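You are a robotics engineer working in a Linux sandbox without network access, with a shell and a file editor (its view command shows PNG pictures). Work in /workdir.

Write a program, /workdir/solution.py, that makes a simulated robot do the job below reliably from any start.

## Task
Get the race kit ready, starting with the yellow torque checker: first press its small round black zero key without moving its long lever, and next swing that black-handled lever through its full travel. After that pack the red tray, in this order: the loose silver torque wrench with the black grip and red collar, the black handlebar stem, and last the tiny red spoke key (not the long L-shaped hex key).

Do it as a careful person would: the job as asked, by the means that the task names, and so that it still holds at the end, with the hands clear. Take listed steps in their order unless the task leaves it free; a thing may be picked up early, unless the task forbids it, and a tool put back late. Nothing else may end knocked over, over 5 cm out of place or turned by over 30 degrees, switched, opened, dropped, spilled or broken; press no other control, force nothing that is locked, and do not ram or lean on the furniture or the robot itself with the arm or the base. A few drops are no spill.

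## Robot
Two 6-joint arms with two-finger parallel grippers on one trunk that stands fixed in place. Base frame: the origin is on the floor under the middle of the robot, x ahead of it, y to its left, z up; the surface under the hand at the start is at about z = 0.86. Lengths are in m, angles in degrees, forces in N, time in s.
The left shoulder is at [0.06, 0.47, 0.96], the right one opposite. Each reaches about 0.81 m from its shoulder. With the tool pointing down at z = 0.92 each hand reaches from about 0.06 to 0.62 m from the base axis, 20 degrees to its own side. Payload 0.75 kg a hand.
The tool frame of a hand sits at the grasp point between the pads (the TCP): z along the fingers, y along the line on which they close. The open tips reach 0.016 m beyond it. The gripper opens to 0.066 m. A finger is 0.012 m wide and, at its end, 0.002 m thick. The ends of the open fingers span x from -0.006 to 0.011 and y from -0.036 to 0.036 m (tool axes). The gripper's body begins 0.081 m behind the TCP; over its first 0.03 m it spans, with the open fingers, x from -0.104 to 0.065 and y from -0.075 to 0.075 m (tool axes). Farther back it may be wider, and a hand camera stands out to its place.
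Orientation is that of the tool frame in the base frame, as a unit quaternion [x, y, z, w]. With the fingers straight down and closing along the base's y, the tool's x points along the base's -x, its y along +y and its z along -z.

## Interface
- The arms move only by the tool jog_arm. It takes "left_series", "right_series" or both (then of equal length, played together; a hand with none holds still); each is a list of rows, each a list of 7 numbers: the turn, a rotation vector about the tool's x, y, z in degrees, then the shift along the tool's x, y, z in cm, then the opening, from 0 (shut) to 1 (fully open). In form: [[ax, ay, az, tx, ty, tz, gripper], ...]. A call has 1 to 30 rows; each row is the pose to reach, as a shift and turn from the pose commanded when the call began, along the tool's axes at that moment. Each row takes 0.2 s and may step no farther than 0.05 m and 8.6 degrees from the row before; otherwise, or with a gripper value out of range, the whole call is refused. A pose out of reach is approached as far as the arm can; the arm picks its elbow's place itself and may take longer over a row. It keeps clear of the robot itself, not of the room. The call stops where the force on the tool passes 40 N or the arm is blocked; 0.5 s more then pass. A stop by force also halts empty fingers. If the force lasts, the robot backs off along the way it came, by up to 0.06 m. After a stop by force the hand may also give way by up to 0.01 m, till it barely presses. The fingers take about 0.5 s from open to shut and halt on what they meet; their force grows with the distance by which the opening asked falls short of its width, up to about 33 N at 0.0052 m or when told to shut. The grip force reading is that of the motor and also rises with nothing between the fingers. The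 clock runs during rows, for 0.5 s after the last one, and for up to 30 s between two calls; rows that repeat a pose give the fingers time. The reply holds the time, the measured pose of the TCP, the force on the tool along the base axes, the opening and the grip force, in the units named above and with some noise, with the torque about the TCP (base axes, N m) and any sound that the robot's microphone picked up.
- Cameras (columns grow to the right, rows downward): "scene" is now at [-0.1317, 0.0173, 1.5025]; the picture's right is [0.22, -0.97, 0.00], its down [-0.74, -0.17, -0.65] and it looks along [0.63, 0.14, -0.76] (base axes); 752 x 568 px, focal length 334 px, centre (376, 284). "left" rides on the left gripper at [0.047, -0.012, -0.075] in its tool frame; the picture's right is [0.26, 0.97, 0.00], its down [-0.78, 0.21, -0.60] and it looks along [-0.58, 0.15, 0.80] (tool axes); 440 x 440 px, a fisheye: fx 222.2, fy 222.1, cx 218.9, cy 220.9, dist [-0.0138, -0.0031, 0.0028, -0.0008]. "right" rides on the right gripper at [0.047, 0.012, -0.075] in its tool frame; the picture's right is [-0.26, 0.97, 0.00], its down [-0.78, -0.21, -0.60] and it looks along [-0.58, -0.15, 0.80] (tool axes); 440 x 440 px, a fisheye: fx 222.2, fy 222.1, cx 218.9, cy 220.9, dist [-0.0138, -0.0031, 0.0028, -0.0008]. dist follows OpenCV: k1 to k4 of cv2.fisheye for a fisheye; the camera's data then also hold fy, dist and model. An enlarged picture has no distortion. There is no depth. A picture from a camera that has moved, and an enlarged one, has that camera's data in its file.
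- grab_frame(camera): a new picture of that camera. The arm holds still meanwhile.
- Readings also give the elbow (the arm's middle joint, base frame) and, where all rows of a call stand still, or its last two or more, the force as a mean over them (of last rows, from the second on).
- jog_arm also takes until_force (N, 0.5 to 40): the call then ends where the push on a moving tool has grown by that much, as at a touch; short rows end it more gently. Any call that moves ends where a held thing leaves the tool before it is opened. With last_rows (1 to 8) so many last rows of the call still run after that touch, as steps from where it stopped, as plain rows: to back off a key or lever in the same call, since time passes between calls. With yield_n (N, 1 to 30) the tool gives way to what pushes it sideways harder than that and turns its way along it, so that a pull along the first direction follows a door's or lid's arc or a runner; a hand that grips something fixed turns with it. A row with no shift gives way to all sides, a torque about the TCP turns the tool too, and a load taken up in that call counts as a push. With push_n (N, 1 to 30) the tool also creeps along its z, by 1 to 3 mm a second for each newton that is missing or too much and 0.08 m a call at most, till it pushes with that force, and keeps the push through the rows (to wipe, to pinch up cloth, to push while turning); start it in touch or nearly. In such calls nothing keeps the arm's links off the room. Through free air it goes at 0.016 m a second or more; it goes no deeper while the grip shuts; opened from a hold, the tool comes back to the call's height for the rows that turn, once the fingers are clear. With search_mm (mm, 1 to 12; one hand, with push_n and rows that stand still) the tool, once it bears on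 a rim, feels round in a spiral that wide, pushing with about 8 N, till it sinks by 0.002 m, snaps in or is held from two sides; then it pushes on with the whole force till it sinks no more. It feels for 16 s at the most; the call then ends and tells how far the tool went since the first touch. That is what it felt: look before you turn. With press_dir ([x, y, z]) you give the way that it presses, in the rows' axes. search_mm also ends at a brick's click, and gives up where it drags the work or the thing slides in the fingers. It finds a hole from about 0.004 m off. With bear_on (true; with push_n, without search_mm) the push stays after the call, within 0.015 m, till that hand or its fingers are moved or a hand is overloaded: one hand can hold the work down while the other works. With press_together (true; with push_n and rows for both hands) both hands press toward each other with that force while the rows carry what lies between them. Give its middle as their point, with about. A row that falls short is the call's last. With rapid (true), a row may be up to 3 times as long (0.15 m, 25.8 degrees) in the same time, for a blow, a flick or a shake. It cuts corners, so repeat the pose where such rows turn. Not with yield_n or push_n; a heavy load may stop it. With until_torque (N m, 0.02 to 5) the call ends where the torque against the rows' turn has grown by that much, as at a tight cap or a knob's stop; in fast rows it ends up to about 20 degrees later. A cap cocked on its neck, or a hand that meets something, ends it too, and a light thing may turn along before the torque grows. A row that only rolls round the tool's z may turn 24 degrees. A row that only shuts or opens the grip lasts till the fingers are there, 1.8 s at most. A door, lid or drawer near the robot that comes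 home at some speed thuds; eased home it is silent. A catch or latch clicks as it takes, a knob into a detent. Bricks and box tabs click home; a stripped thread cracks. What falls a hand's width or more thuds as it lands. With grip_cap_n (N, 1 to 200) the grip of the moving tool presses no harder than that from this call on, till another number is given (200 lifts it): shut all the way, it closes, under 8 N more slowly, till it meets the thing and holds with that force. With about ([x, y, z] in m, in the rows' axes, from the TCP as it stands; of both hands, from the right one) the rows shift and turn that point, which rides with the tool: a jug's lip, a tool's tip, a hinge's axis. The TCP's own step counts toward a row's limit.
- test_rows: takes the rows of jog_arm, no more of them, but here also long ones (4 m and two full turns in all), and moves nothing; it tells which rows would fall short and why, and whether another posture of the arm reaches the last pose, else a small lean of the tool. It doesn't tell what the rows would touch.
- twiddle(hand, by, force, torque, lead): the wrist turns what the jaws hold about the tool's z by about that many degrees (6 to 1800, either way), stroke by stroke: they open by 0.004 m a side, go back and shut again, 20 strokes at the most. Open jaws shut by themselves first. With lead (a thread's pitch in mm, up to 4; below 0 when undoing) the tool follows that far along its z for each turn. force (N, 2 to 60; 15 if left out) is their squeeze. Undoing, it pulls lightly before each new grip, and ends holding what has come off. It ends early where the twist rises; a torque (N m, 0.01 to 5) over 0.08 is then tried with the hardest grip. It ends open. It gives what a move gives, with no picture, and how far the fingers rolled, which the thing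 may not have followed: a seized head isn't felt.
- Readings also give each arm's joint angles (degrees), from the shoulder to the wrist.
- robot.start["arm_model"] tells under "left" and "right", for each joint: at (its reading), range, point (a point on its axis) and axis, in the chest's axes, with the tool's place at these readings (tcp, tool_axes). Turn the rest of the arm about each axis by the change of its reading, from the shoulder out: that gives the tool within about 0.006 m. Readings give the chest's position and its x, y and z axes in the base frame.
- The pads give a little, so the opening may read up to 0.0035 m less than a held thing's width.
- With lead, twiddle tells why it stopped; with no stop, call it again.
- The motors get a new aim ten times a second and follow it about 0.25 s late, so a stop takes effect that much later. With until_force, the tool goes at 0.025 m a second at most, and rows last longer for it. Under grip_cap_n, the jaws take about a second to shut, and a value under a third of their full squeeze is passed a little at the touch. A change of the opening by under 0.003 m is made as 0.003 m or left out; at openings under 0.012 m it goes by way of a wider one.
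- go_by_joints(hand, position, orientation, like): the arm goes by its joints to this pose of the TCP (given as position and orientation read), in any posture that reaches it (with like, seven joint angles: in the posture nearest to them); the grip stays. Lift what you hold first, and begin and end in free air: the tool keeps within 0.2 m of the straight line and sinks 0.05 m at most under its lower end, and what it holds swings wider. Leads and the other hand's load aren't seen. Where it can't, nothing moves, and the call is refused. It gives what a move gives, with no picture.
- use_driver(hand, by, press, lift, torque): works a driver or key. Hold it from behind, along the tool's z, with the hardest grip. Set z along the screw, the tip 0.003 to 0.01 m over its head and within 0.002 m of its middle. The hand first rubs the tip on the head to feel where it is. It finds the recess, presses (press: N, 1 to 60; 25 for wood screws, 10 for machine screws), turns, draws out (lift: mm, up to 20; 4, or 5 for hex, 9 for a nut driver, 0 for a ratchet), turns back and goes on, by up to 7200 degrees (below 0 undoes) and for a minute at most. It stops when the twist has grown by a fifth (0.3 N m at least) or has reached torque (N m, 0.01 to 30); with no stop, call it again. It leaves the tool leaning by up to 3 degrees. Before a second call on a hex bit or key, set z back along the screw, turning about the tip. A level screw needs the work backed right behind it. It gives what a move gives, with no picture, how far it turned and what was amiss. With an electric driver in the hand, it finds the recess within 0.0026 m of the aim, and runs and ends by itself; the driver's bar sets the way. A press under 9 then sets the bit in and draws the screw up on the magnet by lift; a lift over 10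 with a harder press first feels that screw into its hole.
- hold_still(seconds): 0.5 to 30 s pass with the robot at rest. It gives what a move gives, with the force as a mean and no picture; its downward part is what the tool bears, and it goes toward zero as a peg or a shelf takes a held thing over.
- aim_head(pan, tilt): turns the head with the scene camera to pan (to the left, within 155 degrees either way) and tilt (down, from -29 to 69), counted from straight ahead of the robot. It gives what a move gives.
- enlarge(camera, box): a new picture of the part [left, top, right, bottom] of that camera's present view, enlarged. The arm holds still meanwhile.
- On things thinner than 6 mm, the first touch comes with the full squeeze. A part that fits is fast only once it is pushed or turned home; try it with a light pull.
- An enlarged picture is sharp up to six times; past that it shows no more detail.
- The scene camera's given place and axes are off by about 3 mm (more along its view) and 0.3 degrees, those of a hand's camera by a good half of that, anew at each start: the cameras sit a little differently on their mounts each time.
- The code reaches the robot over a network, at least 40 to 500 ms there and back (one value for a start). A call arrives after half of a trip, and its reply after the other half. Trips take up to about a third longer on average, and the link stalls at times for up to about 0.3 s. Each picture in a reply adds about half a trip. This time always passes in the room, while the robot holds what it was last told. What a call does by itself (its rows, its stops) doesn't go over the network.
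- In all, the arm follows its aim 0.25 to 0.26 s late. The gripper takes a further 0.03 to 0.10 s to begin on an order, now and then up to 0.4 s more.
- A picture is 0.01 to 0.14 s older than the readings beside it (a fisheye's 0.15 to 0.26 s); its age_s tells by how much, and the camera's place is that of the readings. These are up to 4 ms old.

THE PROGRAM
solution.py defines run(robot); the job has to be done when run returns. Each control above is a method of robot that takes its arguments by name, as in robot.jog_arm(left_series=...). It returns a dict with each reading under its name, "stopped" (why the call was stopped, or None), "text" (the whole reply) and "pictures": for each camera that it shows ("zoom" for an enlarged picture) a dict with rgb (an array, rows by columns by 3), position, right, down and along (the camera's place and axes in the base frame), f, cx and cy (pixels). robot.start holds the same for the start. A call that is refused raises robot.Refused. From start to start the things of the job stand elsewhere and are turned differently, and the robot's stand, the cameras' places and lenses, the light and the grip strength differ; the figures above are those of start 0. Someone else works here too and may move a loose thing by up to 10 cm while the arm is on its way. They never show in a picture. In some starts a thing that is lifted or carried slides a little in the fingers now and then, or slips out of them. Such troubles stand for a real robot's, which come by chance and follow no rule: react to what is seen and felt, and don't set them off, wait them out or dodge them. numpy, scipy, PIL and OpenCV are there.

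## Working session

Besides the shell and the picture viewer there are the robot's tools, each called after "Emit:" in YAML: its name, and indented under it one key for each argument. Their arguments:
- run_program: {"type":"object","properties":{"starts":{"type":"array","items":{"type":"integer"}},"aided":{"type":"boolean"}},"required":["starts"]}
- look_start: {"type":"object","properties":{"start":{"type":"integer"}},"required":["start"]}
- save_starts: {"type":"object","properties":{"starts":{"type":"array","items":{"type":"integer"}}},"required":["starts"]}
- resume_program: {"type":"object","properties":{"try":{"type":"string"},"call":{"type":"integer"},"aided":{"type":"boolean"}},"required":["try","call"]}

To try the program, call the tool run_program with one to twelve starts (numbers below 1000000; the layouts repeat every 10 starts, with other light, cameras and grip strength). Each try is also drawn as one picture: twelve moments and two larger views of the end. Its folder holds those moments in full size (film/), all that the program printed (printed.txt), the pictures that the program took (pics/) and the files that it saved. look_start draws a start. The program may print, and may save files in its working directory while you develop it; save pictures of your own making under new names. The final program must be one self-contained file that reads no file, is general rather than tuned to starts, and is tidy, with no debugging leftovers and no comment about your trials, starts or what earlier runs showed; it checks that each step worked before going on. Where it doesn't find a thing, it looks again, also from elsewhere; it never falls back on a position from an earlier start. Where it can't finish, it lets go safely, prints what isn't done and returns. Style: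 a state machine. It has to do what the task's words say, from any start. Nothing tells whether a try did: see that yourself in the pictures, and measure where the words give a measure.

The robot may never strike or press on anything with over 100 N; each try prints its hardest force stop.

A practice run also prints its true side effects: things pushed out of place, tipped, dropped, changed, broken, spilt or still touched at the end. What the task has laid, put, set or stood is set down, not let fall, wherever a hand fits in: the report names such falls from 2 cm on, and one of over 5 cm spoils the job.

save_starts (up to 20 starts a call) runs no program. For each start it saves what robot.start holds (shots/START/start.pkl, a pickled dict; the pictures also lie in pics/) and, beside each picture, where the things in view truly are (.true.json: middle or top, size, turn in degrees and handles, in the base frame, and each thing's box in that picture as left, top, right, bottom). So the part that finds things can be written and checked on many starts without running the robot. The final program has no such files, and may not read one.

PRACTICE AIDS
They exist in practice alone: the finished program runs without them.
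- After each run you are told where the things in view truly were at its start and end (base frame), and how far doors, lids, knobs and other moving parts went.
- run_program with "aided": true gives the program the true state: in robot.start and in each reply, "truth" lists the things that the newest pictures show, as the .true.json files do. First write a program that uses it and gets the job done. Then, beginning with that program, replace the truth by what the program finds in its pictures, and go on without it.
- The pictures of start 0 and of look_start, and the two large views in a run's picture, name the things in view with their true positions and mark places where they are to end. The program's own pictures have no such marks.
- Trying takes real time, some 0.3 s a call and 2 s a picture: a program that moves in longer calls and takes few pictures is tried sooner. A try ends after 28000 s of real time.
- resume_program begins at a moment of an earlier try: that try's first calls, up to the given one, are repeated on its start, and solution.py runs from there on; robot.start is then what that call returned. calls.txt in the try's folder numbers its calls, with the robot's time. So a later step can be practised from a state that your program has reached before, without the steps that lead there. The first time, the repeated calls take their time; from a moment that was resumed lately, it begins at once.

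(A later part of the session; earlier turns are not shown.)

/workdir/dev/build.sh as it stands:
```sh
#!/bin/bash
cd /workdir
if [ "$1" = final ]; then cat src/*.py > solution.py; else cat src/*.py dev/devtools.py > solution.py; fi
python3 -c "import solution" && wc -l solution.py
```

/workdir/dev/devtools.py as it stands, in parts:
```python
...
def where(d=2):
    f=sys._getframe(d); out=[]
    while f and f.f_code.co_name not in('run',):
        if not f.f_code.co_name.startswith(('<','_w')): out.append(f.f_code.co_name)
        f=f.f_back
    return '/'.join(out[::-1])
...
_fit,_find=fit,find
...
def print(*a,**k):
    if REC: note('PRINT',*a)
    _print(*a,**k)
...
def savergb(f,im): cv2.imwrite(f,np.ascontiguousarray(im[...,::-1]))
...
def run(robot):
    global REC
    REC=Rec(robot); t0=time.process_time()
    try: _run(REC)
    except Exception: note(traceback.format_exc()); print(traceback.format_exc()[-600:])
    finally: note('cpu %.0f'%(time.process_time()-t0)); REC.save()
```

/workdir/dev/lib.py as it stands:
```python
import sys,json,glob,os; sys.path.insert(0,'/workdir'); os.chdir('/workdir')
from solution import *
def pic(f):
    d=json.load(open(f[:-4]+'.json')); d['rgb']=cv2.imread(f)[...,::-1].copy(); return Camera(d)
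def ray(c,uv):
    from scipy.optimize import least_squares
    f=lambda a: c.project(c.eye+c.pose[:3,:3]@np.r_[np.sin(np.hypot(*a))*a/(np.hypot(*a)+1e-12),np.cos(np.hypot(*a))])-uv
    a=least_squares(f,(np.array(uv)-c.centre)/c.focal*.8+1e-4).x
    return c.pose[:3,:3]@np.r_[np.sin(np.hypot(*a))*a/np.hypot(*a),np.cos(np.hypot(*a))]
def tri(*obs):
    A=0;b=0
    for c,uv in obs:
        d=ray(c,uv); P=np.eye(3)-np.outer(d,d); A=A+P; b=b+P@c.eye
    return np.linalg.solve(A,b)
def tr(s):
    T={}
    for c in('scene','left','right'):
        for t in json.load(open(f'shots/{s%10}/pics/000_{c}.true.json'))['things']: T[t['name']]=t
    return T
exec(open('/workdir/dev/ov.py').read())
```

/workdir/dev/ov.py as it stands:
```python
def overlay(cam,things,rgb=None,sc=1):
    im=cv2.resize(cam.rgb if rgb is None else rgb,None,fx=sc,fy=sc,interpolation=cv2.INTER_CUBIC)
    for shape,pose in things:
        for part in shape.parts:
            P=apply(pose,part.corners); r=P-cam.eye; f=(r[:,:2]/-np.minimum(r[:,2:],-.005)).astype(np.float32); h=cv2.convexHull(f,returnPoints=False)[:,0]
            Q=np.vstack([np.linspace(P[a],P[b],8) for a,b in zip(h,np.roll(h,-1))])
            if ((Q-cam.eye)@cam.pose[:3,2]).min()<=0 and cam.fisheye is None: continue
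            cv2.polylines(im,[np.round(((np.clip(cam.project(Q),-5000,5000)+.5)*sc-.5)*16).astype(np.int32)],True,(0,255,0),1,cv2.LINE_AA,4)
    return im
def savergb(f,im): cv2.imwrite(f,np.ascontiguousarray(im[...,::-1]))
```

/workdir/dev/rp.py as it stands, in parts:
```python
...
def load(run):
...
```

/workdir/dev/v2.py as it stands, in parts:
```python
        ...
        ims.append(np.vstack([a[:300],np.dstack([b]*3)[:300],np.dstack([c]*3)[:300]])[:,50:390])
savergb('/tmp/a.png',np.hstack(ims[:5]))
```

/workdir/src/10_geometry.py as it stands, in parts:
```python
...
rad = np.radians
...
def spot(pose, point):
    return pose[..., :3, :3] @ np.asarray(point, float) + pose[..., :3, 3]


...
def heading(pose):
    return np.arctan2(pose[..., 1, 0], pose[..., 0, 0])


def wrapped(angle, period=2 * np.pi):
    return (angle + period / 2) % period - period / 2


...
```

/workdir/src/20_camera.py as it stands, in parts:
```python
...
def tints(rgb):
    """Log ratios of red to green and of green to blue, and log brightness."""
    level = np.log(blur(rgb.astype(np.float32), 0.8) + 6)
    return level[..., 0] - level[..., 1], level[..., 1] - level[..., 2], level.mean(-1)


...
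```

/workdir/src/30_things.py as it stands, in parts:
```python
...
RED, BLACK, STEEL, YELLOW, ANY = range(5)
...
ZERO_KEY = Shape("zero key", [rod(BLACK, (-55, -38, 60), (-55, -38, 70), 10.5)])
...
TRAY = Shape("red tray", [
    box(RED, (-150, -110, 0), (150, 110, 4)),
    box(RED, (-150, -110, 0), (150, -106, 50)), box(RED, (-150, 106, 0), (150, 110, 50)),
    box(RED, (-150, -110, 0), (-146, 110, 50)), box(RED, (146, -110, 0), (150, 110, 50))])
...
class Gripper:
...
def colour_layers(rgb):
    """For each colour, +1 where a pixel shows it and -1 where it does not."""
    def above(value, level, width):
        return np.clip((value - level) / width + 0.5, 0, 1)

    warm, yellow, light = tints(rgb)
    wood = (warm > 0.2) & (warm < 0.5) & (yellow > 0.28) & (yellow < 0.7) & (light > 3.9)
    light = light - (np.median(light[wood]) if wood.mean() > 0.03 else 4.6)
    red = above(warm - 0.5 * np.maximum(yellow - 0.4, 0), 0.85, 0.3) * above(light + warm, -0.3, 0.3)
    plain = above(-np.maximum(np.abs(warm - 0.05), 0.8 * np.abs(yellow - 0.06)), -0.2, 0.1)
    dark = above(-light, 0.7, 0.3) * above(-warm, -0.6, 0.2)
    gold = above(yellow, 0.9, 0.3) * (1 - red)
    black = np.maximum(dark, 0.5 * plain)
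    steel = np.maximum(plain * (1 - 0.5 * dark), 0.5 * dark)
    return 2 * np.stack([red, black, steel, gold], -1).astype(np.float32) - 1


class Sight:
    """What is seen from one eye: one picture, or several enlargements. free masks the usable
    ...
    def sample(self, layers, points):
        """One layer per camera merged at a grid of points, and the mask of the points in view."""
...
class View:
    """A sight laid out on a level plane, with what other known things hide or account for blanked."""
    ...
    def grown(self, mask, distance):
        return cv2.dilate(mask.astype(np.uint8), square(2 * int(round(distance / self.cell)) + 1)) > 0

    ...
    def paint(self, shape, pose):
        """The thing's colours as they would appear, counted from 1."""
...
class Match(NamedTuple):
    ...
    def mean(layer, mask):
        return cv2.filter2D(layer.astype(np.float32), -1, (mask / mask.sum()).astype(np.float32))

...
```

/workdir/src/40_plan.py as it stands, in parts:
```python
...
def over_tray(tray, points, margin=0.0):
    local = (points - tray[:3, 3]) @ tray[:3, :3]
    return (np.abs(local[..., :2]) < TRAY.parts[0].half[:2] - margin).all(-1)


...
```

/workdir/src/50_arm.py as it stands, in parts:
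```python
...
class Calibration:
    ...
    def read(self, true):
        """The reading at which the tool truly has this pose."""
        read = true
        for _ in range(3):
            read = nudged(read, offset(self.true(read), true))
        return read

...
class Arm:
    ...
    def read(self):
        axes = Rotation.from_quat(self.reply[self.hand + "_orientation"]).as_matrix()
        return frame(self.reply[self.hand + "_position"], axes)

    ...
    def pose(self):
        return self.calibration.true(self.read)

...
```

```bash
cd /workdir && dev/build.sh && cat > dev/fd.py <<'E'
from lib import *
import pickle, solution as S
def sight_of(d):
    cams=[]
    for f,p in d['cams']:
        c=pic(f); c.pose=p; cams.append(c)
    sh=cams[0].rgb.shape[:2]; free=np.unpackbits(d['free'])[:sh[0]*sh[1]].reshape(sh).astype(np.float32)
    way=[(SimpleNamespace(parts=[SimpleNamespace(colour=ANY,corners=c) for c in cs]),p) for cs,p in d['way']]
    return S.Sight(cams,free if len(cams)==1 else None,way)
def fits(pattern):
    for f in sorted(glob.glob(f'runs/{pattern}/fits.pkl')):
        for d in pickle.load(open(f,'rb')):
            d=SimpleNamespace(**d); d.run=f.split('/')[1]; d.name=d.shape; d.shape=getattr(S,d.shape); d.others=[(getattr(S,k),p) for k,p in d.others]; yield d
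E
cat > dev/v3.py <<'E'
from fd import *
H={}
def add(key,l,t):
    h=np.histogram2d(np.clip(l,-2.99,0.99),np.clip(t,-0.99,2.49),bins=(40,35),range=((-3,1),(-1,2.5)))[0]
    H[key]=H.get(key,0)+h/max(h.sum(),1)
seen=set()
for d in fits('009*'):
    if d.name not in('STEM','WRENCH') or 'inspect' in d.where: continue
    hand='sighted' in d.where
    s=sight_of(d.sights[0]); pose=d.pose if hand else d.result[0]
    v=View(s,spot(pose,d.shape.middle),0.16,0.001,d.others)
    lay=[]
    for c in s.cameras:
        w,y,l=tints(c.rgb); wood=(w>0.2)&(w<0.5)&(y>0.28)&(y<0.7)&(l>3.9); l=l-(np.median(l[wood]) if wood.mean()>.03 else 4.6); lay.append(np.dstack([l,w+y]))
    m=s.sample(lay,v.points)[0]; p=v.paint(d.shape,pose)
    tray=dict(d.others).get(TRAY); intray=tray is not None and over_tray(tray,pose[:3,3])
    ins=(~v.grown(p!=BLACK+1,0.003))&v.open; ring=v.grown(p==BLACK+1,0.015)&~v.grown(p,0.003)&v.open&~v.taken[BLACK]
    k=('tray' if intray else 'hand' if hand else 'head')
    add((k,0),*m[ins].T); add((k,1),*m[ring].T)
ims=[]
for k in('hand','head','tray'):
    a,b=(H[k,i]/H[k,i].sum() for i in(0,1))
    im=np.dstack([np.clip(np.sqrt(b)*1800,0,255),np.clip(np.sqrt(a)*1800,0,255),0*a]).astype(np.uint8)
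    im=cv2.resize(im,None,fx=14,fy=14,interpolation=cv2.INTER_NEAREST)
    for i in range(0,40,5): cv2.line(im,(0,i*14),(490,i*14),(90,90,255)); cv2.putText(im,'%.1f'%(-3+i/10),(0,i*14+12),0,.4,(255,255,255))
    for j in range(0,35,5): cv2.line(im,(j*14,0),(j*14,560),(90,90,255)); cv2.putText(im,'%.1f'%(-1+j/10),(j*14,555),0,.4,(255,255,255))
    ims.append(im)
savergb('/tmp/a.png',np.hstack(ims))
E
cd dev && python3 v3.py
```

```text
1671 solution.py
```

View /tmp/a.png

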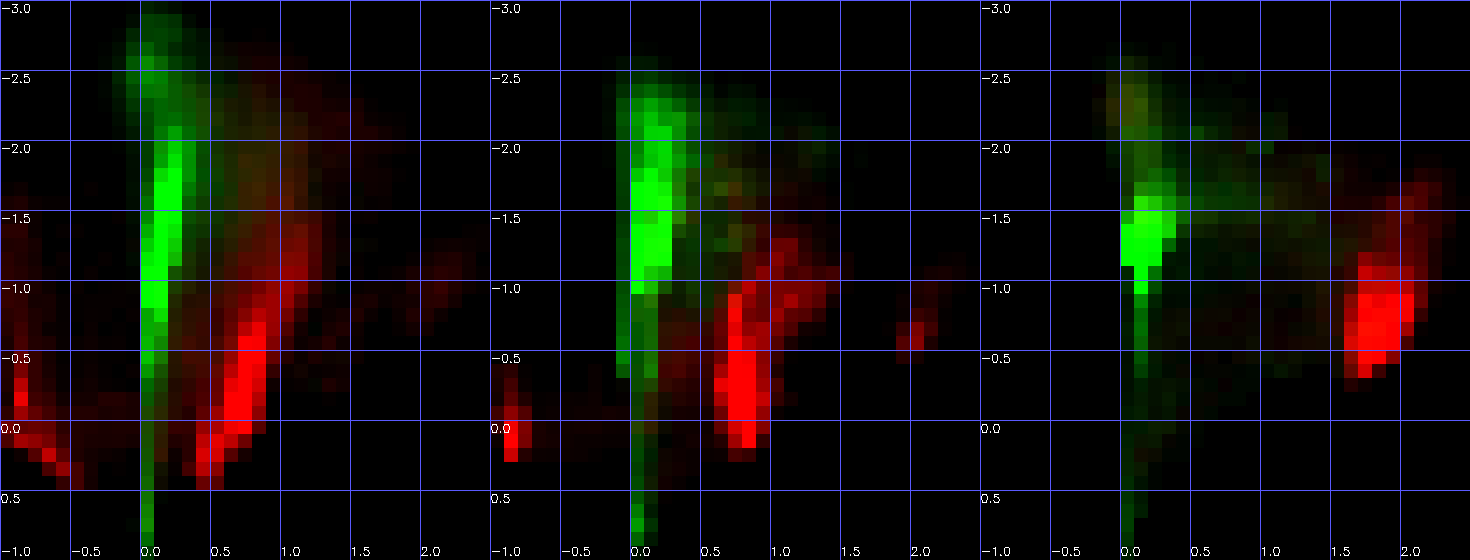

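```bash
cd /workdir && python3 - <<'E'
import re
p='src/30_things.py'; s=open(p).read()
s=s.replace("""    black = np.maximum(dark, 0.5 * plain)
    steel = np.maximum(plain * (1 - 0.5 * dark), 0.5 * dark)
""","""    untinted = above(-warm - yellow - 0.22 * light, -0.32, 0.35) * above(warm + yellow, -0.4, 0.2)
    black = untinted * (0.5 + 0.5 * above(-light, 0.35, 0.4))
    steel = np.maximum(plain * (1 - 0.5 * dark), 0.5 * dark * untinted)
""")
open(p,'w').write(s)
E
dev/build.sh; cat > dev/v4.py <<'E'
from fd import *
N={'STEM':'stem','WRENCH':'torque wrench','SPOKE_KEY':'spoke key','CHECKER_AT_REST':'torque checker zero key','TRAY':'red race tray'}
last=None
for d in fits(sys.argv[1]):
    if d.name not in sys.argv[2].split(','): continue
    sig=(d.run,d.where,np.round(d.pose[:2,3]/.01).tolist())
    if 'locate' in d.where and sig in globals().setdefault('seen',[]): continue
    seen.append(sig) if 'locate' in d.where else 0
    m=S._fit(d.shape,d.pose,[sight_of(x) for x in d.sights],d.others,*d.args)
    t=d.truth.get(N[d.name])
    def e(p,q,v):
        mid=ZERO_KEY.middle if d.name.startswith('CH') else d.shape.middle
        return '%-18s %5.1f q%.2f v%.2f'%((spot(p,mid)-t['centre'])*1e3,np.degrees(wrapped(heading(p)-rad(t.get('yaw') or 0))),q,v)
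    print(d.run[9:],d.k,d.where.split('/')[-1][:7].ljust(7),d.name[:4],'old',e(*d.result),' new',e(*m))
E
cd dev && python3 v4.py '009*' STEM,WRENCH,CHECKER_AT_REST
```

```text
1672 solution.py
20 7 locate  WREN old [ 7.7  0.9 -2.5]    -0.1 q0.78 v1.00  new [ 7.   1.1 -2.5]    -0.1 q0.77 v1.00
20 7 locate  STEM old [6.6 3.4 0. ]        0.3 q0.87 v0.83  new [4.7 3.7 0. ]        1.5 q0.90 v0.81
20 31 sighted CHEC old [7.7 1.7 0. ]        0.2 q0.64 v0.75  new [7.3 1.8 0. ]        0.0 q0.63 v0.75
20 86 sighted WREN old [ 5.1  0.8 -2.5]     2.2 q0.44 v0.92  new [ 5.2  0.5 -2.5]     0.8 q0.46 v0.91
20 93 sighted WREN old [ 4.8  1.4 -2.5]     1.9 q0.52 v0.84  new [ 5.   1.3 -2.5]     0.4 q0.56 v0.83
20 104 inspect WREN old [ 5.7  2.7 -2.6]     0.5 q0.77 v0.67  new [ 5.7  2.7 -2.6]     0.5 q0.77 v0.67
20 108 inspect WREN old [ 5.3  1.1 -1.8]     0.1 q0.80 v0.72  new [ 5.3  1.3 -2.1]     0.2 q0.81 v0.72
20 126 locate  WREN old [ 5.1  1.3 -2.5]     0.0 q0.87 v1.00  new [ 5.1  1.3 -2.5]     0.0 q0.87 v1.00
20 130 sighted WREN old [ 5.1 -0.7 -2.5]     0.0 q0.70 v0.92  new [ 5.1 -0.1 -2.5]    -0.1 q0.75 v0.91
20 138 sighted WREN old [ 5.1 -1.2 -2.5]     0.0 q0.71 v0.82  new [ 5.1 -1.  -2.5]    -0.2 q0.74 v0.82
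20 149 inspect WREN old [3.8 2.3 0.7]        0.9 q0.77 v0.76  new [ 3.8  2.2 -0. ]     0.9 q0.78 v0.75
20 153 inspect WREN old [2.9 2.6 0.2]        0.3 q0.63 v0.54  new [ 2.7  2.6 -0.2]     0.3 q0.66 v0.53
20 171 locate  WREN old [ 5.7  4.1 -3.5]     0.7 q0.65 v0.97  new [ 5.6  4.4 -3.5]     0.4 q0.70 v0.97
20 175 sighted STEM old [20.  12.3  0. ]    -6.0 q0.76 v0.88  new [3.1 3.  0. ]        1.5 q0.86 v1.00
20 183 sighted STEM old [23. -4.  0.]      -11.3 q0.73 v0.94  new [1.5 4.3 0. ]        2.3 q0.84 v0.84
20 194 sighted STEM old [10.7  1.4  0. ]    -3.1 q0.53 v1.00  new [5.2 2.4 0. ]       -0.1 q0.89 v1.00
20 201 sighted STEM old [9.3 2.9 0. ]       -3.0 q0.66 v1.00  new [4.9 1.9 0. ]       -0.3 q0.87 v0.98
20 212 inspect STEM old [5.2 3.5 0.9]        0.4 q0.89 v0.94  new [5.3 3.4 1. ]        0.3 q0.88 v0.94
20 216 inspect STEM old [6.1 3.6 2.7]        0.0 q0.85 v0.94  new [ 7.   3.6 -0.7]     0.0 q0.74 v0.94
20 234 locate  STEM old [ 8.9  4.5 -1. ]     0.6 q0.73 v1.00  new [ 8.7  3.8 -1. ]     0.6 q0.72 v1.00
22 7 locate  WREN old [ 3.4 -0.1 -3.2]     0.4 q0.87 v1.00  new [ 3.7 -0.4 -3.2]     0.4 q0.86 v1.00
22 7 locate  STEM old [ 4.7 -0.1  0. ]     0.8 q0.85 v1.00  new [4.4 0.7 0. ]        0.8 q0.88 v1.00
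22 31 sighted CHEC old [ 5.5  1.4 -0. ]    -0.0 q0.84 v0.76  new [ 5.2  1.3 -0. ]     0.1 q0.80 v0.76
22 85 sighted WREN old [ 1.9  1.2 -3.1]    -0.0 q0.77 v0.93  new [ 1.5  1.1 -3.1]     0.3 q0.80 v0.93
22 92 sighted WREN old [ 1.8  2.1 -3.1]    -0.2 q0.85 v0.82  new [ 1.5  1.9 -3.1]     0.2 q0.87 v0.82
22 107 locate  WREN old [ 3.5 -0.2 -3.2]     0.5 q0.87 v1.00  new [ 3.5 -0.7 -3.2]     0.4 q0.86 v1.00
22 111 sighted WREN old [ 1.  -0.2 -3.2]    -0.6 q0.72 v0.91  new [ 1.2 -0.2 -3.2]    -0.7 q0.82 v0.91
22 118 sighted WREN old [ 0.5 -0.2 -3.2]    -0.8 q0.70 v0.83  new [ 0.8 -0.9 -3.2]    -0.8 q0.78 v0.83
22 129 inspect WREN old [ 2.8 -1.  -1.2]     0.4 q0.83 v0.71  new [ 2.8 -1.  -1.4]     0.4 q0.83 v0.71
22 133 inspect WREN old [ 3.3  0.5 -3.1]     0.1 q0.78 v0.79  new [ 3.3  0.8 -3.1]     0.1 q0.79 v0.79
22 151 locate  WREN old [ 4.1  0.7 -2.5]     0.1 q0.83 v1.00  new [ 2.7  0.9 -2.5]     0.0 q0.82 v1.00
22 155 sighted WREN old [ 3.1 -1.1 -2.5]    -0.1 q0.80 v0.91  new [ 2.9 -0.3 -2.5]     0.0 q0.86 v0.90
22 161 sighted WREN old [ 2.8 -1.5 -2.5]    -0.1 q0.82 v0.82  new [ 2.9 -1.  -2.5]    -0.1 q0.85 v0.82
22 173 inspect WREN old [ 1.4  0.9 -0.8]     0.1 q0.81 v0.80  new [ 1.4  0.4 -1.1]     0.1 q0.81 v0.80
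22 177 inspect WREN old [2.5 2.  1.3]        0.5 q0.59 v0.56  new [2.7 2.  0.8]        0.5 q0.59 v0.58
22 196 locate  WREN old [ 4.   2.1 -3.5]     0.2 q0.72 v0.95  new [ 4.2  2.1 -3.5]     0.4 q0.71 v0.95
22 201 sighted STEM old [6.8 9.3 0. ]       -8.6 q0.84 v0.85  new [4.2 2.  0. ]       -1.6 q0.93 v0.94
22 213 sighted STEM old [6.6 7.4 0. ]       -5.8 q0.85 v0.92  new [ 7.8 -1.   0. ]    -0.4 q0.86 v0.98
22 220 sighted STEM old [6.7 7.8 0. ]       -4.9 q0.91 v0.86  new [5.8 0.1 0. ]       -1.0 q0.87 v0.87
22 237 sighted STEM old [6.9 9.3 0. ]       -7.6 q0.84 v0.86  new [3.5 2.  0. ]       -0.2 q0.93 v0.95
22 249 sighted STEM old [6.8 8.6 0. ]       -5.7 q0.84 v0.91  new [6.9 0.  0. ]       -0.0 q0.89 v0.97
22 256 sighted STEM old [6.7 8.1 0. ]       -4.5 q0.87 v0.90  new [ 5.4 -0.1  0. ]     0.2 q0.84 v0.91
22 273 sighted STEM old [6.3 9.  0. ]       -7.8 q0.84 v0.86  new [2.9 1.8 0. ]       -0.2 q0.94 v0.94
22 285 sighted STEM old [6.5 7.3 0. ]       -4.9 q0.85 v0.93  new [ 5.9 -0.8  0. ]     0.6 q0.87 v0.98
22 293 sighted STEM old [5.9 7.9 0. ]       -4.8 q0.88 v0.89  new [ 4.1 -0.1  0. ]     0.7 q0.86 v0.90
22 305 locate  STEM old [ 5.1 -0.9  0. ]     2.4 q0.69 v1.00  new [4.2 0.4 0. ]        0.9 q0.88 v1.00
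22 310 sighted STEM old [ 7.9 12.2  0. ]   -11.7 q0.80 v0.70  new [4.1 2.1 0. ]       -1.0 q0.92 v0.87
22 322 sighted STEM old [6.5 3.8 0. ]       -1.5 q0.83 v0.87  new [5.5 2.  0. ]       -1.7 q0.90 v0.88
22 329 sighted STEM old [7.3 5.2 0. ]       -2.3 q0.87 v0.81  new [6.2 2.4 0. ]       -2.4 q0.92 v0.80
22 349 sighted STEM old [7.5 9.7 0. ]       -7.9 q0.84 v0.86  new [3.7 2.3 0. ]       -0.5 q0.93 v0.95
22 362 sighted STEM old [7.5 8.9 0. ]       -8.1 q0.83 v0.86  new [3.9 2.6 0. ]       -1.3 q0.93 v0.95
22 374 sighted STEM old [7.6 5.8 0. ]       -3.3 q0.83 v0.97  new [ 8.3 -2.1  0. ]     1.9 q0.87 v0.97
22 381 sighted STEM old [8.  7.6 0. ]       -5.0 q0.87 v0.93  new [ 6.2 -1.   0. ]     1.1 q0.89 v0.90
25 7 locate  WREN old [ 6.6 -2.5 -2.5]     0.4 q0.80 v1.00  new [ 6.5 -2.4 -2.5]     0.2 q0.80 v1.00
25 7 locate  STEM old [ 9.  -1.2  0. ]     0.0 q0.91 v0.96  new [ 7.8 -1.5  0. ]     0.0 q0.85 v0.96
25 31 sighted CHEC old [ 9.  -0.7  0. ]    -0.0 q0.84 v0.72  new [ 8.3 -0.6  0. ]    -0.2 q0.79 v0.73
25 81 sighted WREN old [ 6.6 -0.9 -2.5]    -0.2 q0.88 v0.92  new [ 6.  -1.2 -2.5]    -0.2 q0.88 v0.92
25 88 sighted WREN old [ 6.2 -1.2 -2.5]    -0.3 q0.90 v0.82  new [ 7.  -0.9 -2.5]    -0.0 q0.89 v0.82
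25 99 inspect WREN old [ 6.  -1.4 -1.9]    -0.4 q0.85 v0.57  new [ 5.2 -1.7 -2.2]    -0.4 q0.84 v0.56
25 103 inspect WREN old [ 4.2 -1.1 -3. ]     0.1 q0.88 v0.74  new [ 4.2 -0.5 -2.2]     0.1 q0.86 v0.73
25 121 locate  WREN old [ 5.3  0.1 -2.9]    -0.3 q0.82 v1.00  new [ 5.1 -0.3 -2.9]     0.0 q0.84 v1.00
25 121 locate  STEM old [ 9.1 -1.2  0. ]     0.0 q0.92 v0.96  new [ 7.8 -1.5  0. ]     0.0 q0.85 v0.96
25 125 sighted WREN old [ 4.6 -1.8 -2.9]    -1.1 q0.81 v0.92  new [ 4.4 -1.6 -2.9]    -0.6 q0.87 v0.92
25 131 sighted WREN old [ 4.3 -2.1 -2.9]    -0.8 q0.84 v0.84  new [ 4.2 -2.2 -2.9]    -0.9 q0.86 v0.84
25 142 inspect WREN old [ 4.8 -2.1 -2.9]    -0.3 q0.85 v0.73  new [ 4.8 -2.7 -2.8]    -0.3 q0.84 v0.72
25 146 inspect WREN old [ 6.5 -2.1  0.7]    -0.6 q0.69 v0.71  new [ 6.5 -2.2  1. ]    -0.6 q0.72 v0.71
25 165 locate  WREN old [ 8.4 -0.5 -3.5]     0.2 q0.59 v1.00  new [ 9.6  0.1 -3.5]     1.0 q0.65 v1.00
25 169 sighted STEM old [9.  0.4 0. ]       -1.6 q0.83 v0.96  new [11.2 -4.   0. ]     0.0 q0.90 v0.94
25 175 sighted STEM old [ 9.7 -1.5  0. ]     0.0 q0.85 v0.97  new [10.2 -2.9  0. ]     0.3 q0.88 v0.96
25 186 inspect STEM old [ 6.9 -0.5  1.6]     0.7 q0.91 v0.84  new [ 7.3 -0.4  2. ]     0.9 q0.81 v0.85
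25 190 inspect STEM old [ 6.4  0.5 -0.2]     1.0 q0.75 v0.84  new [ 6.4  0.5 -0.2]     1.0 q0.79 v0.84
25 208 locate  STEM old [12.8  3.2 -1. ]    -4.9 q0.73 v0.99  new [11.8  2.  -1. ]    -5.7 q0.76 v0.99
```

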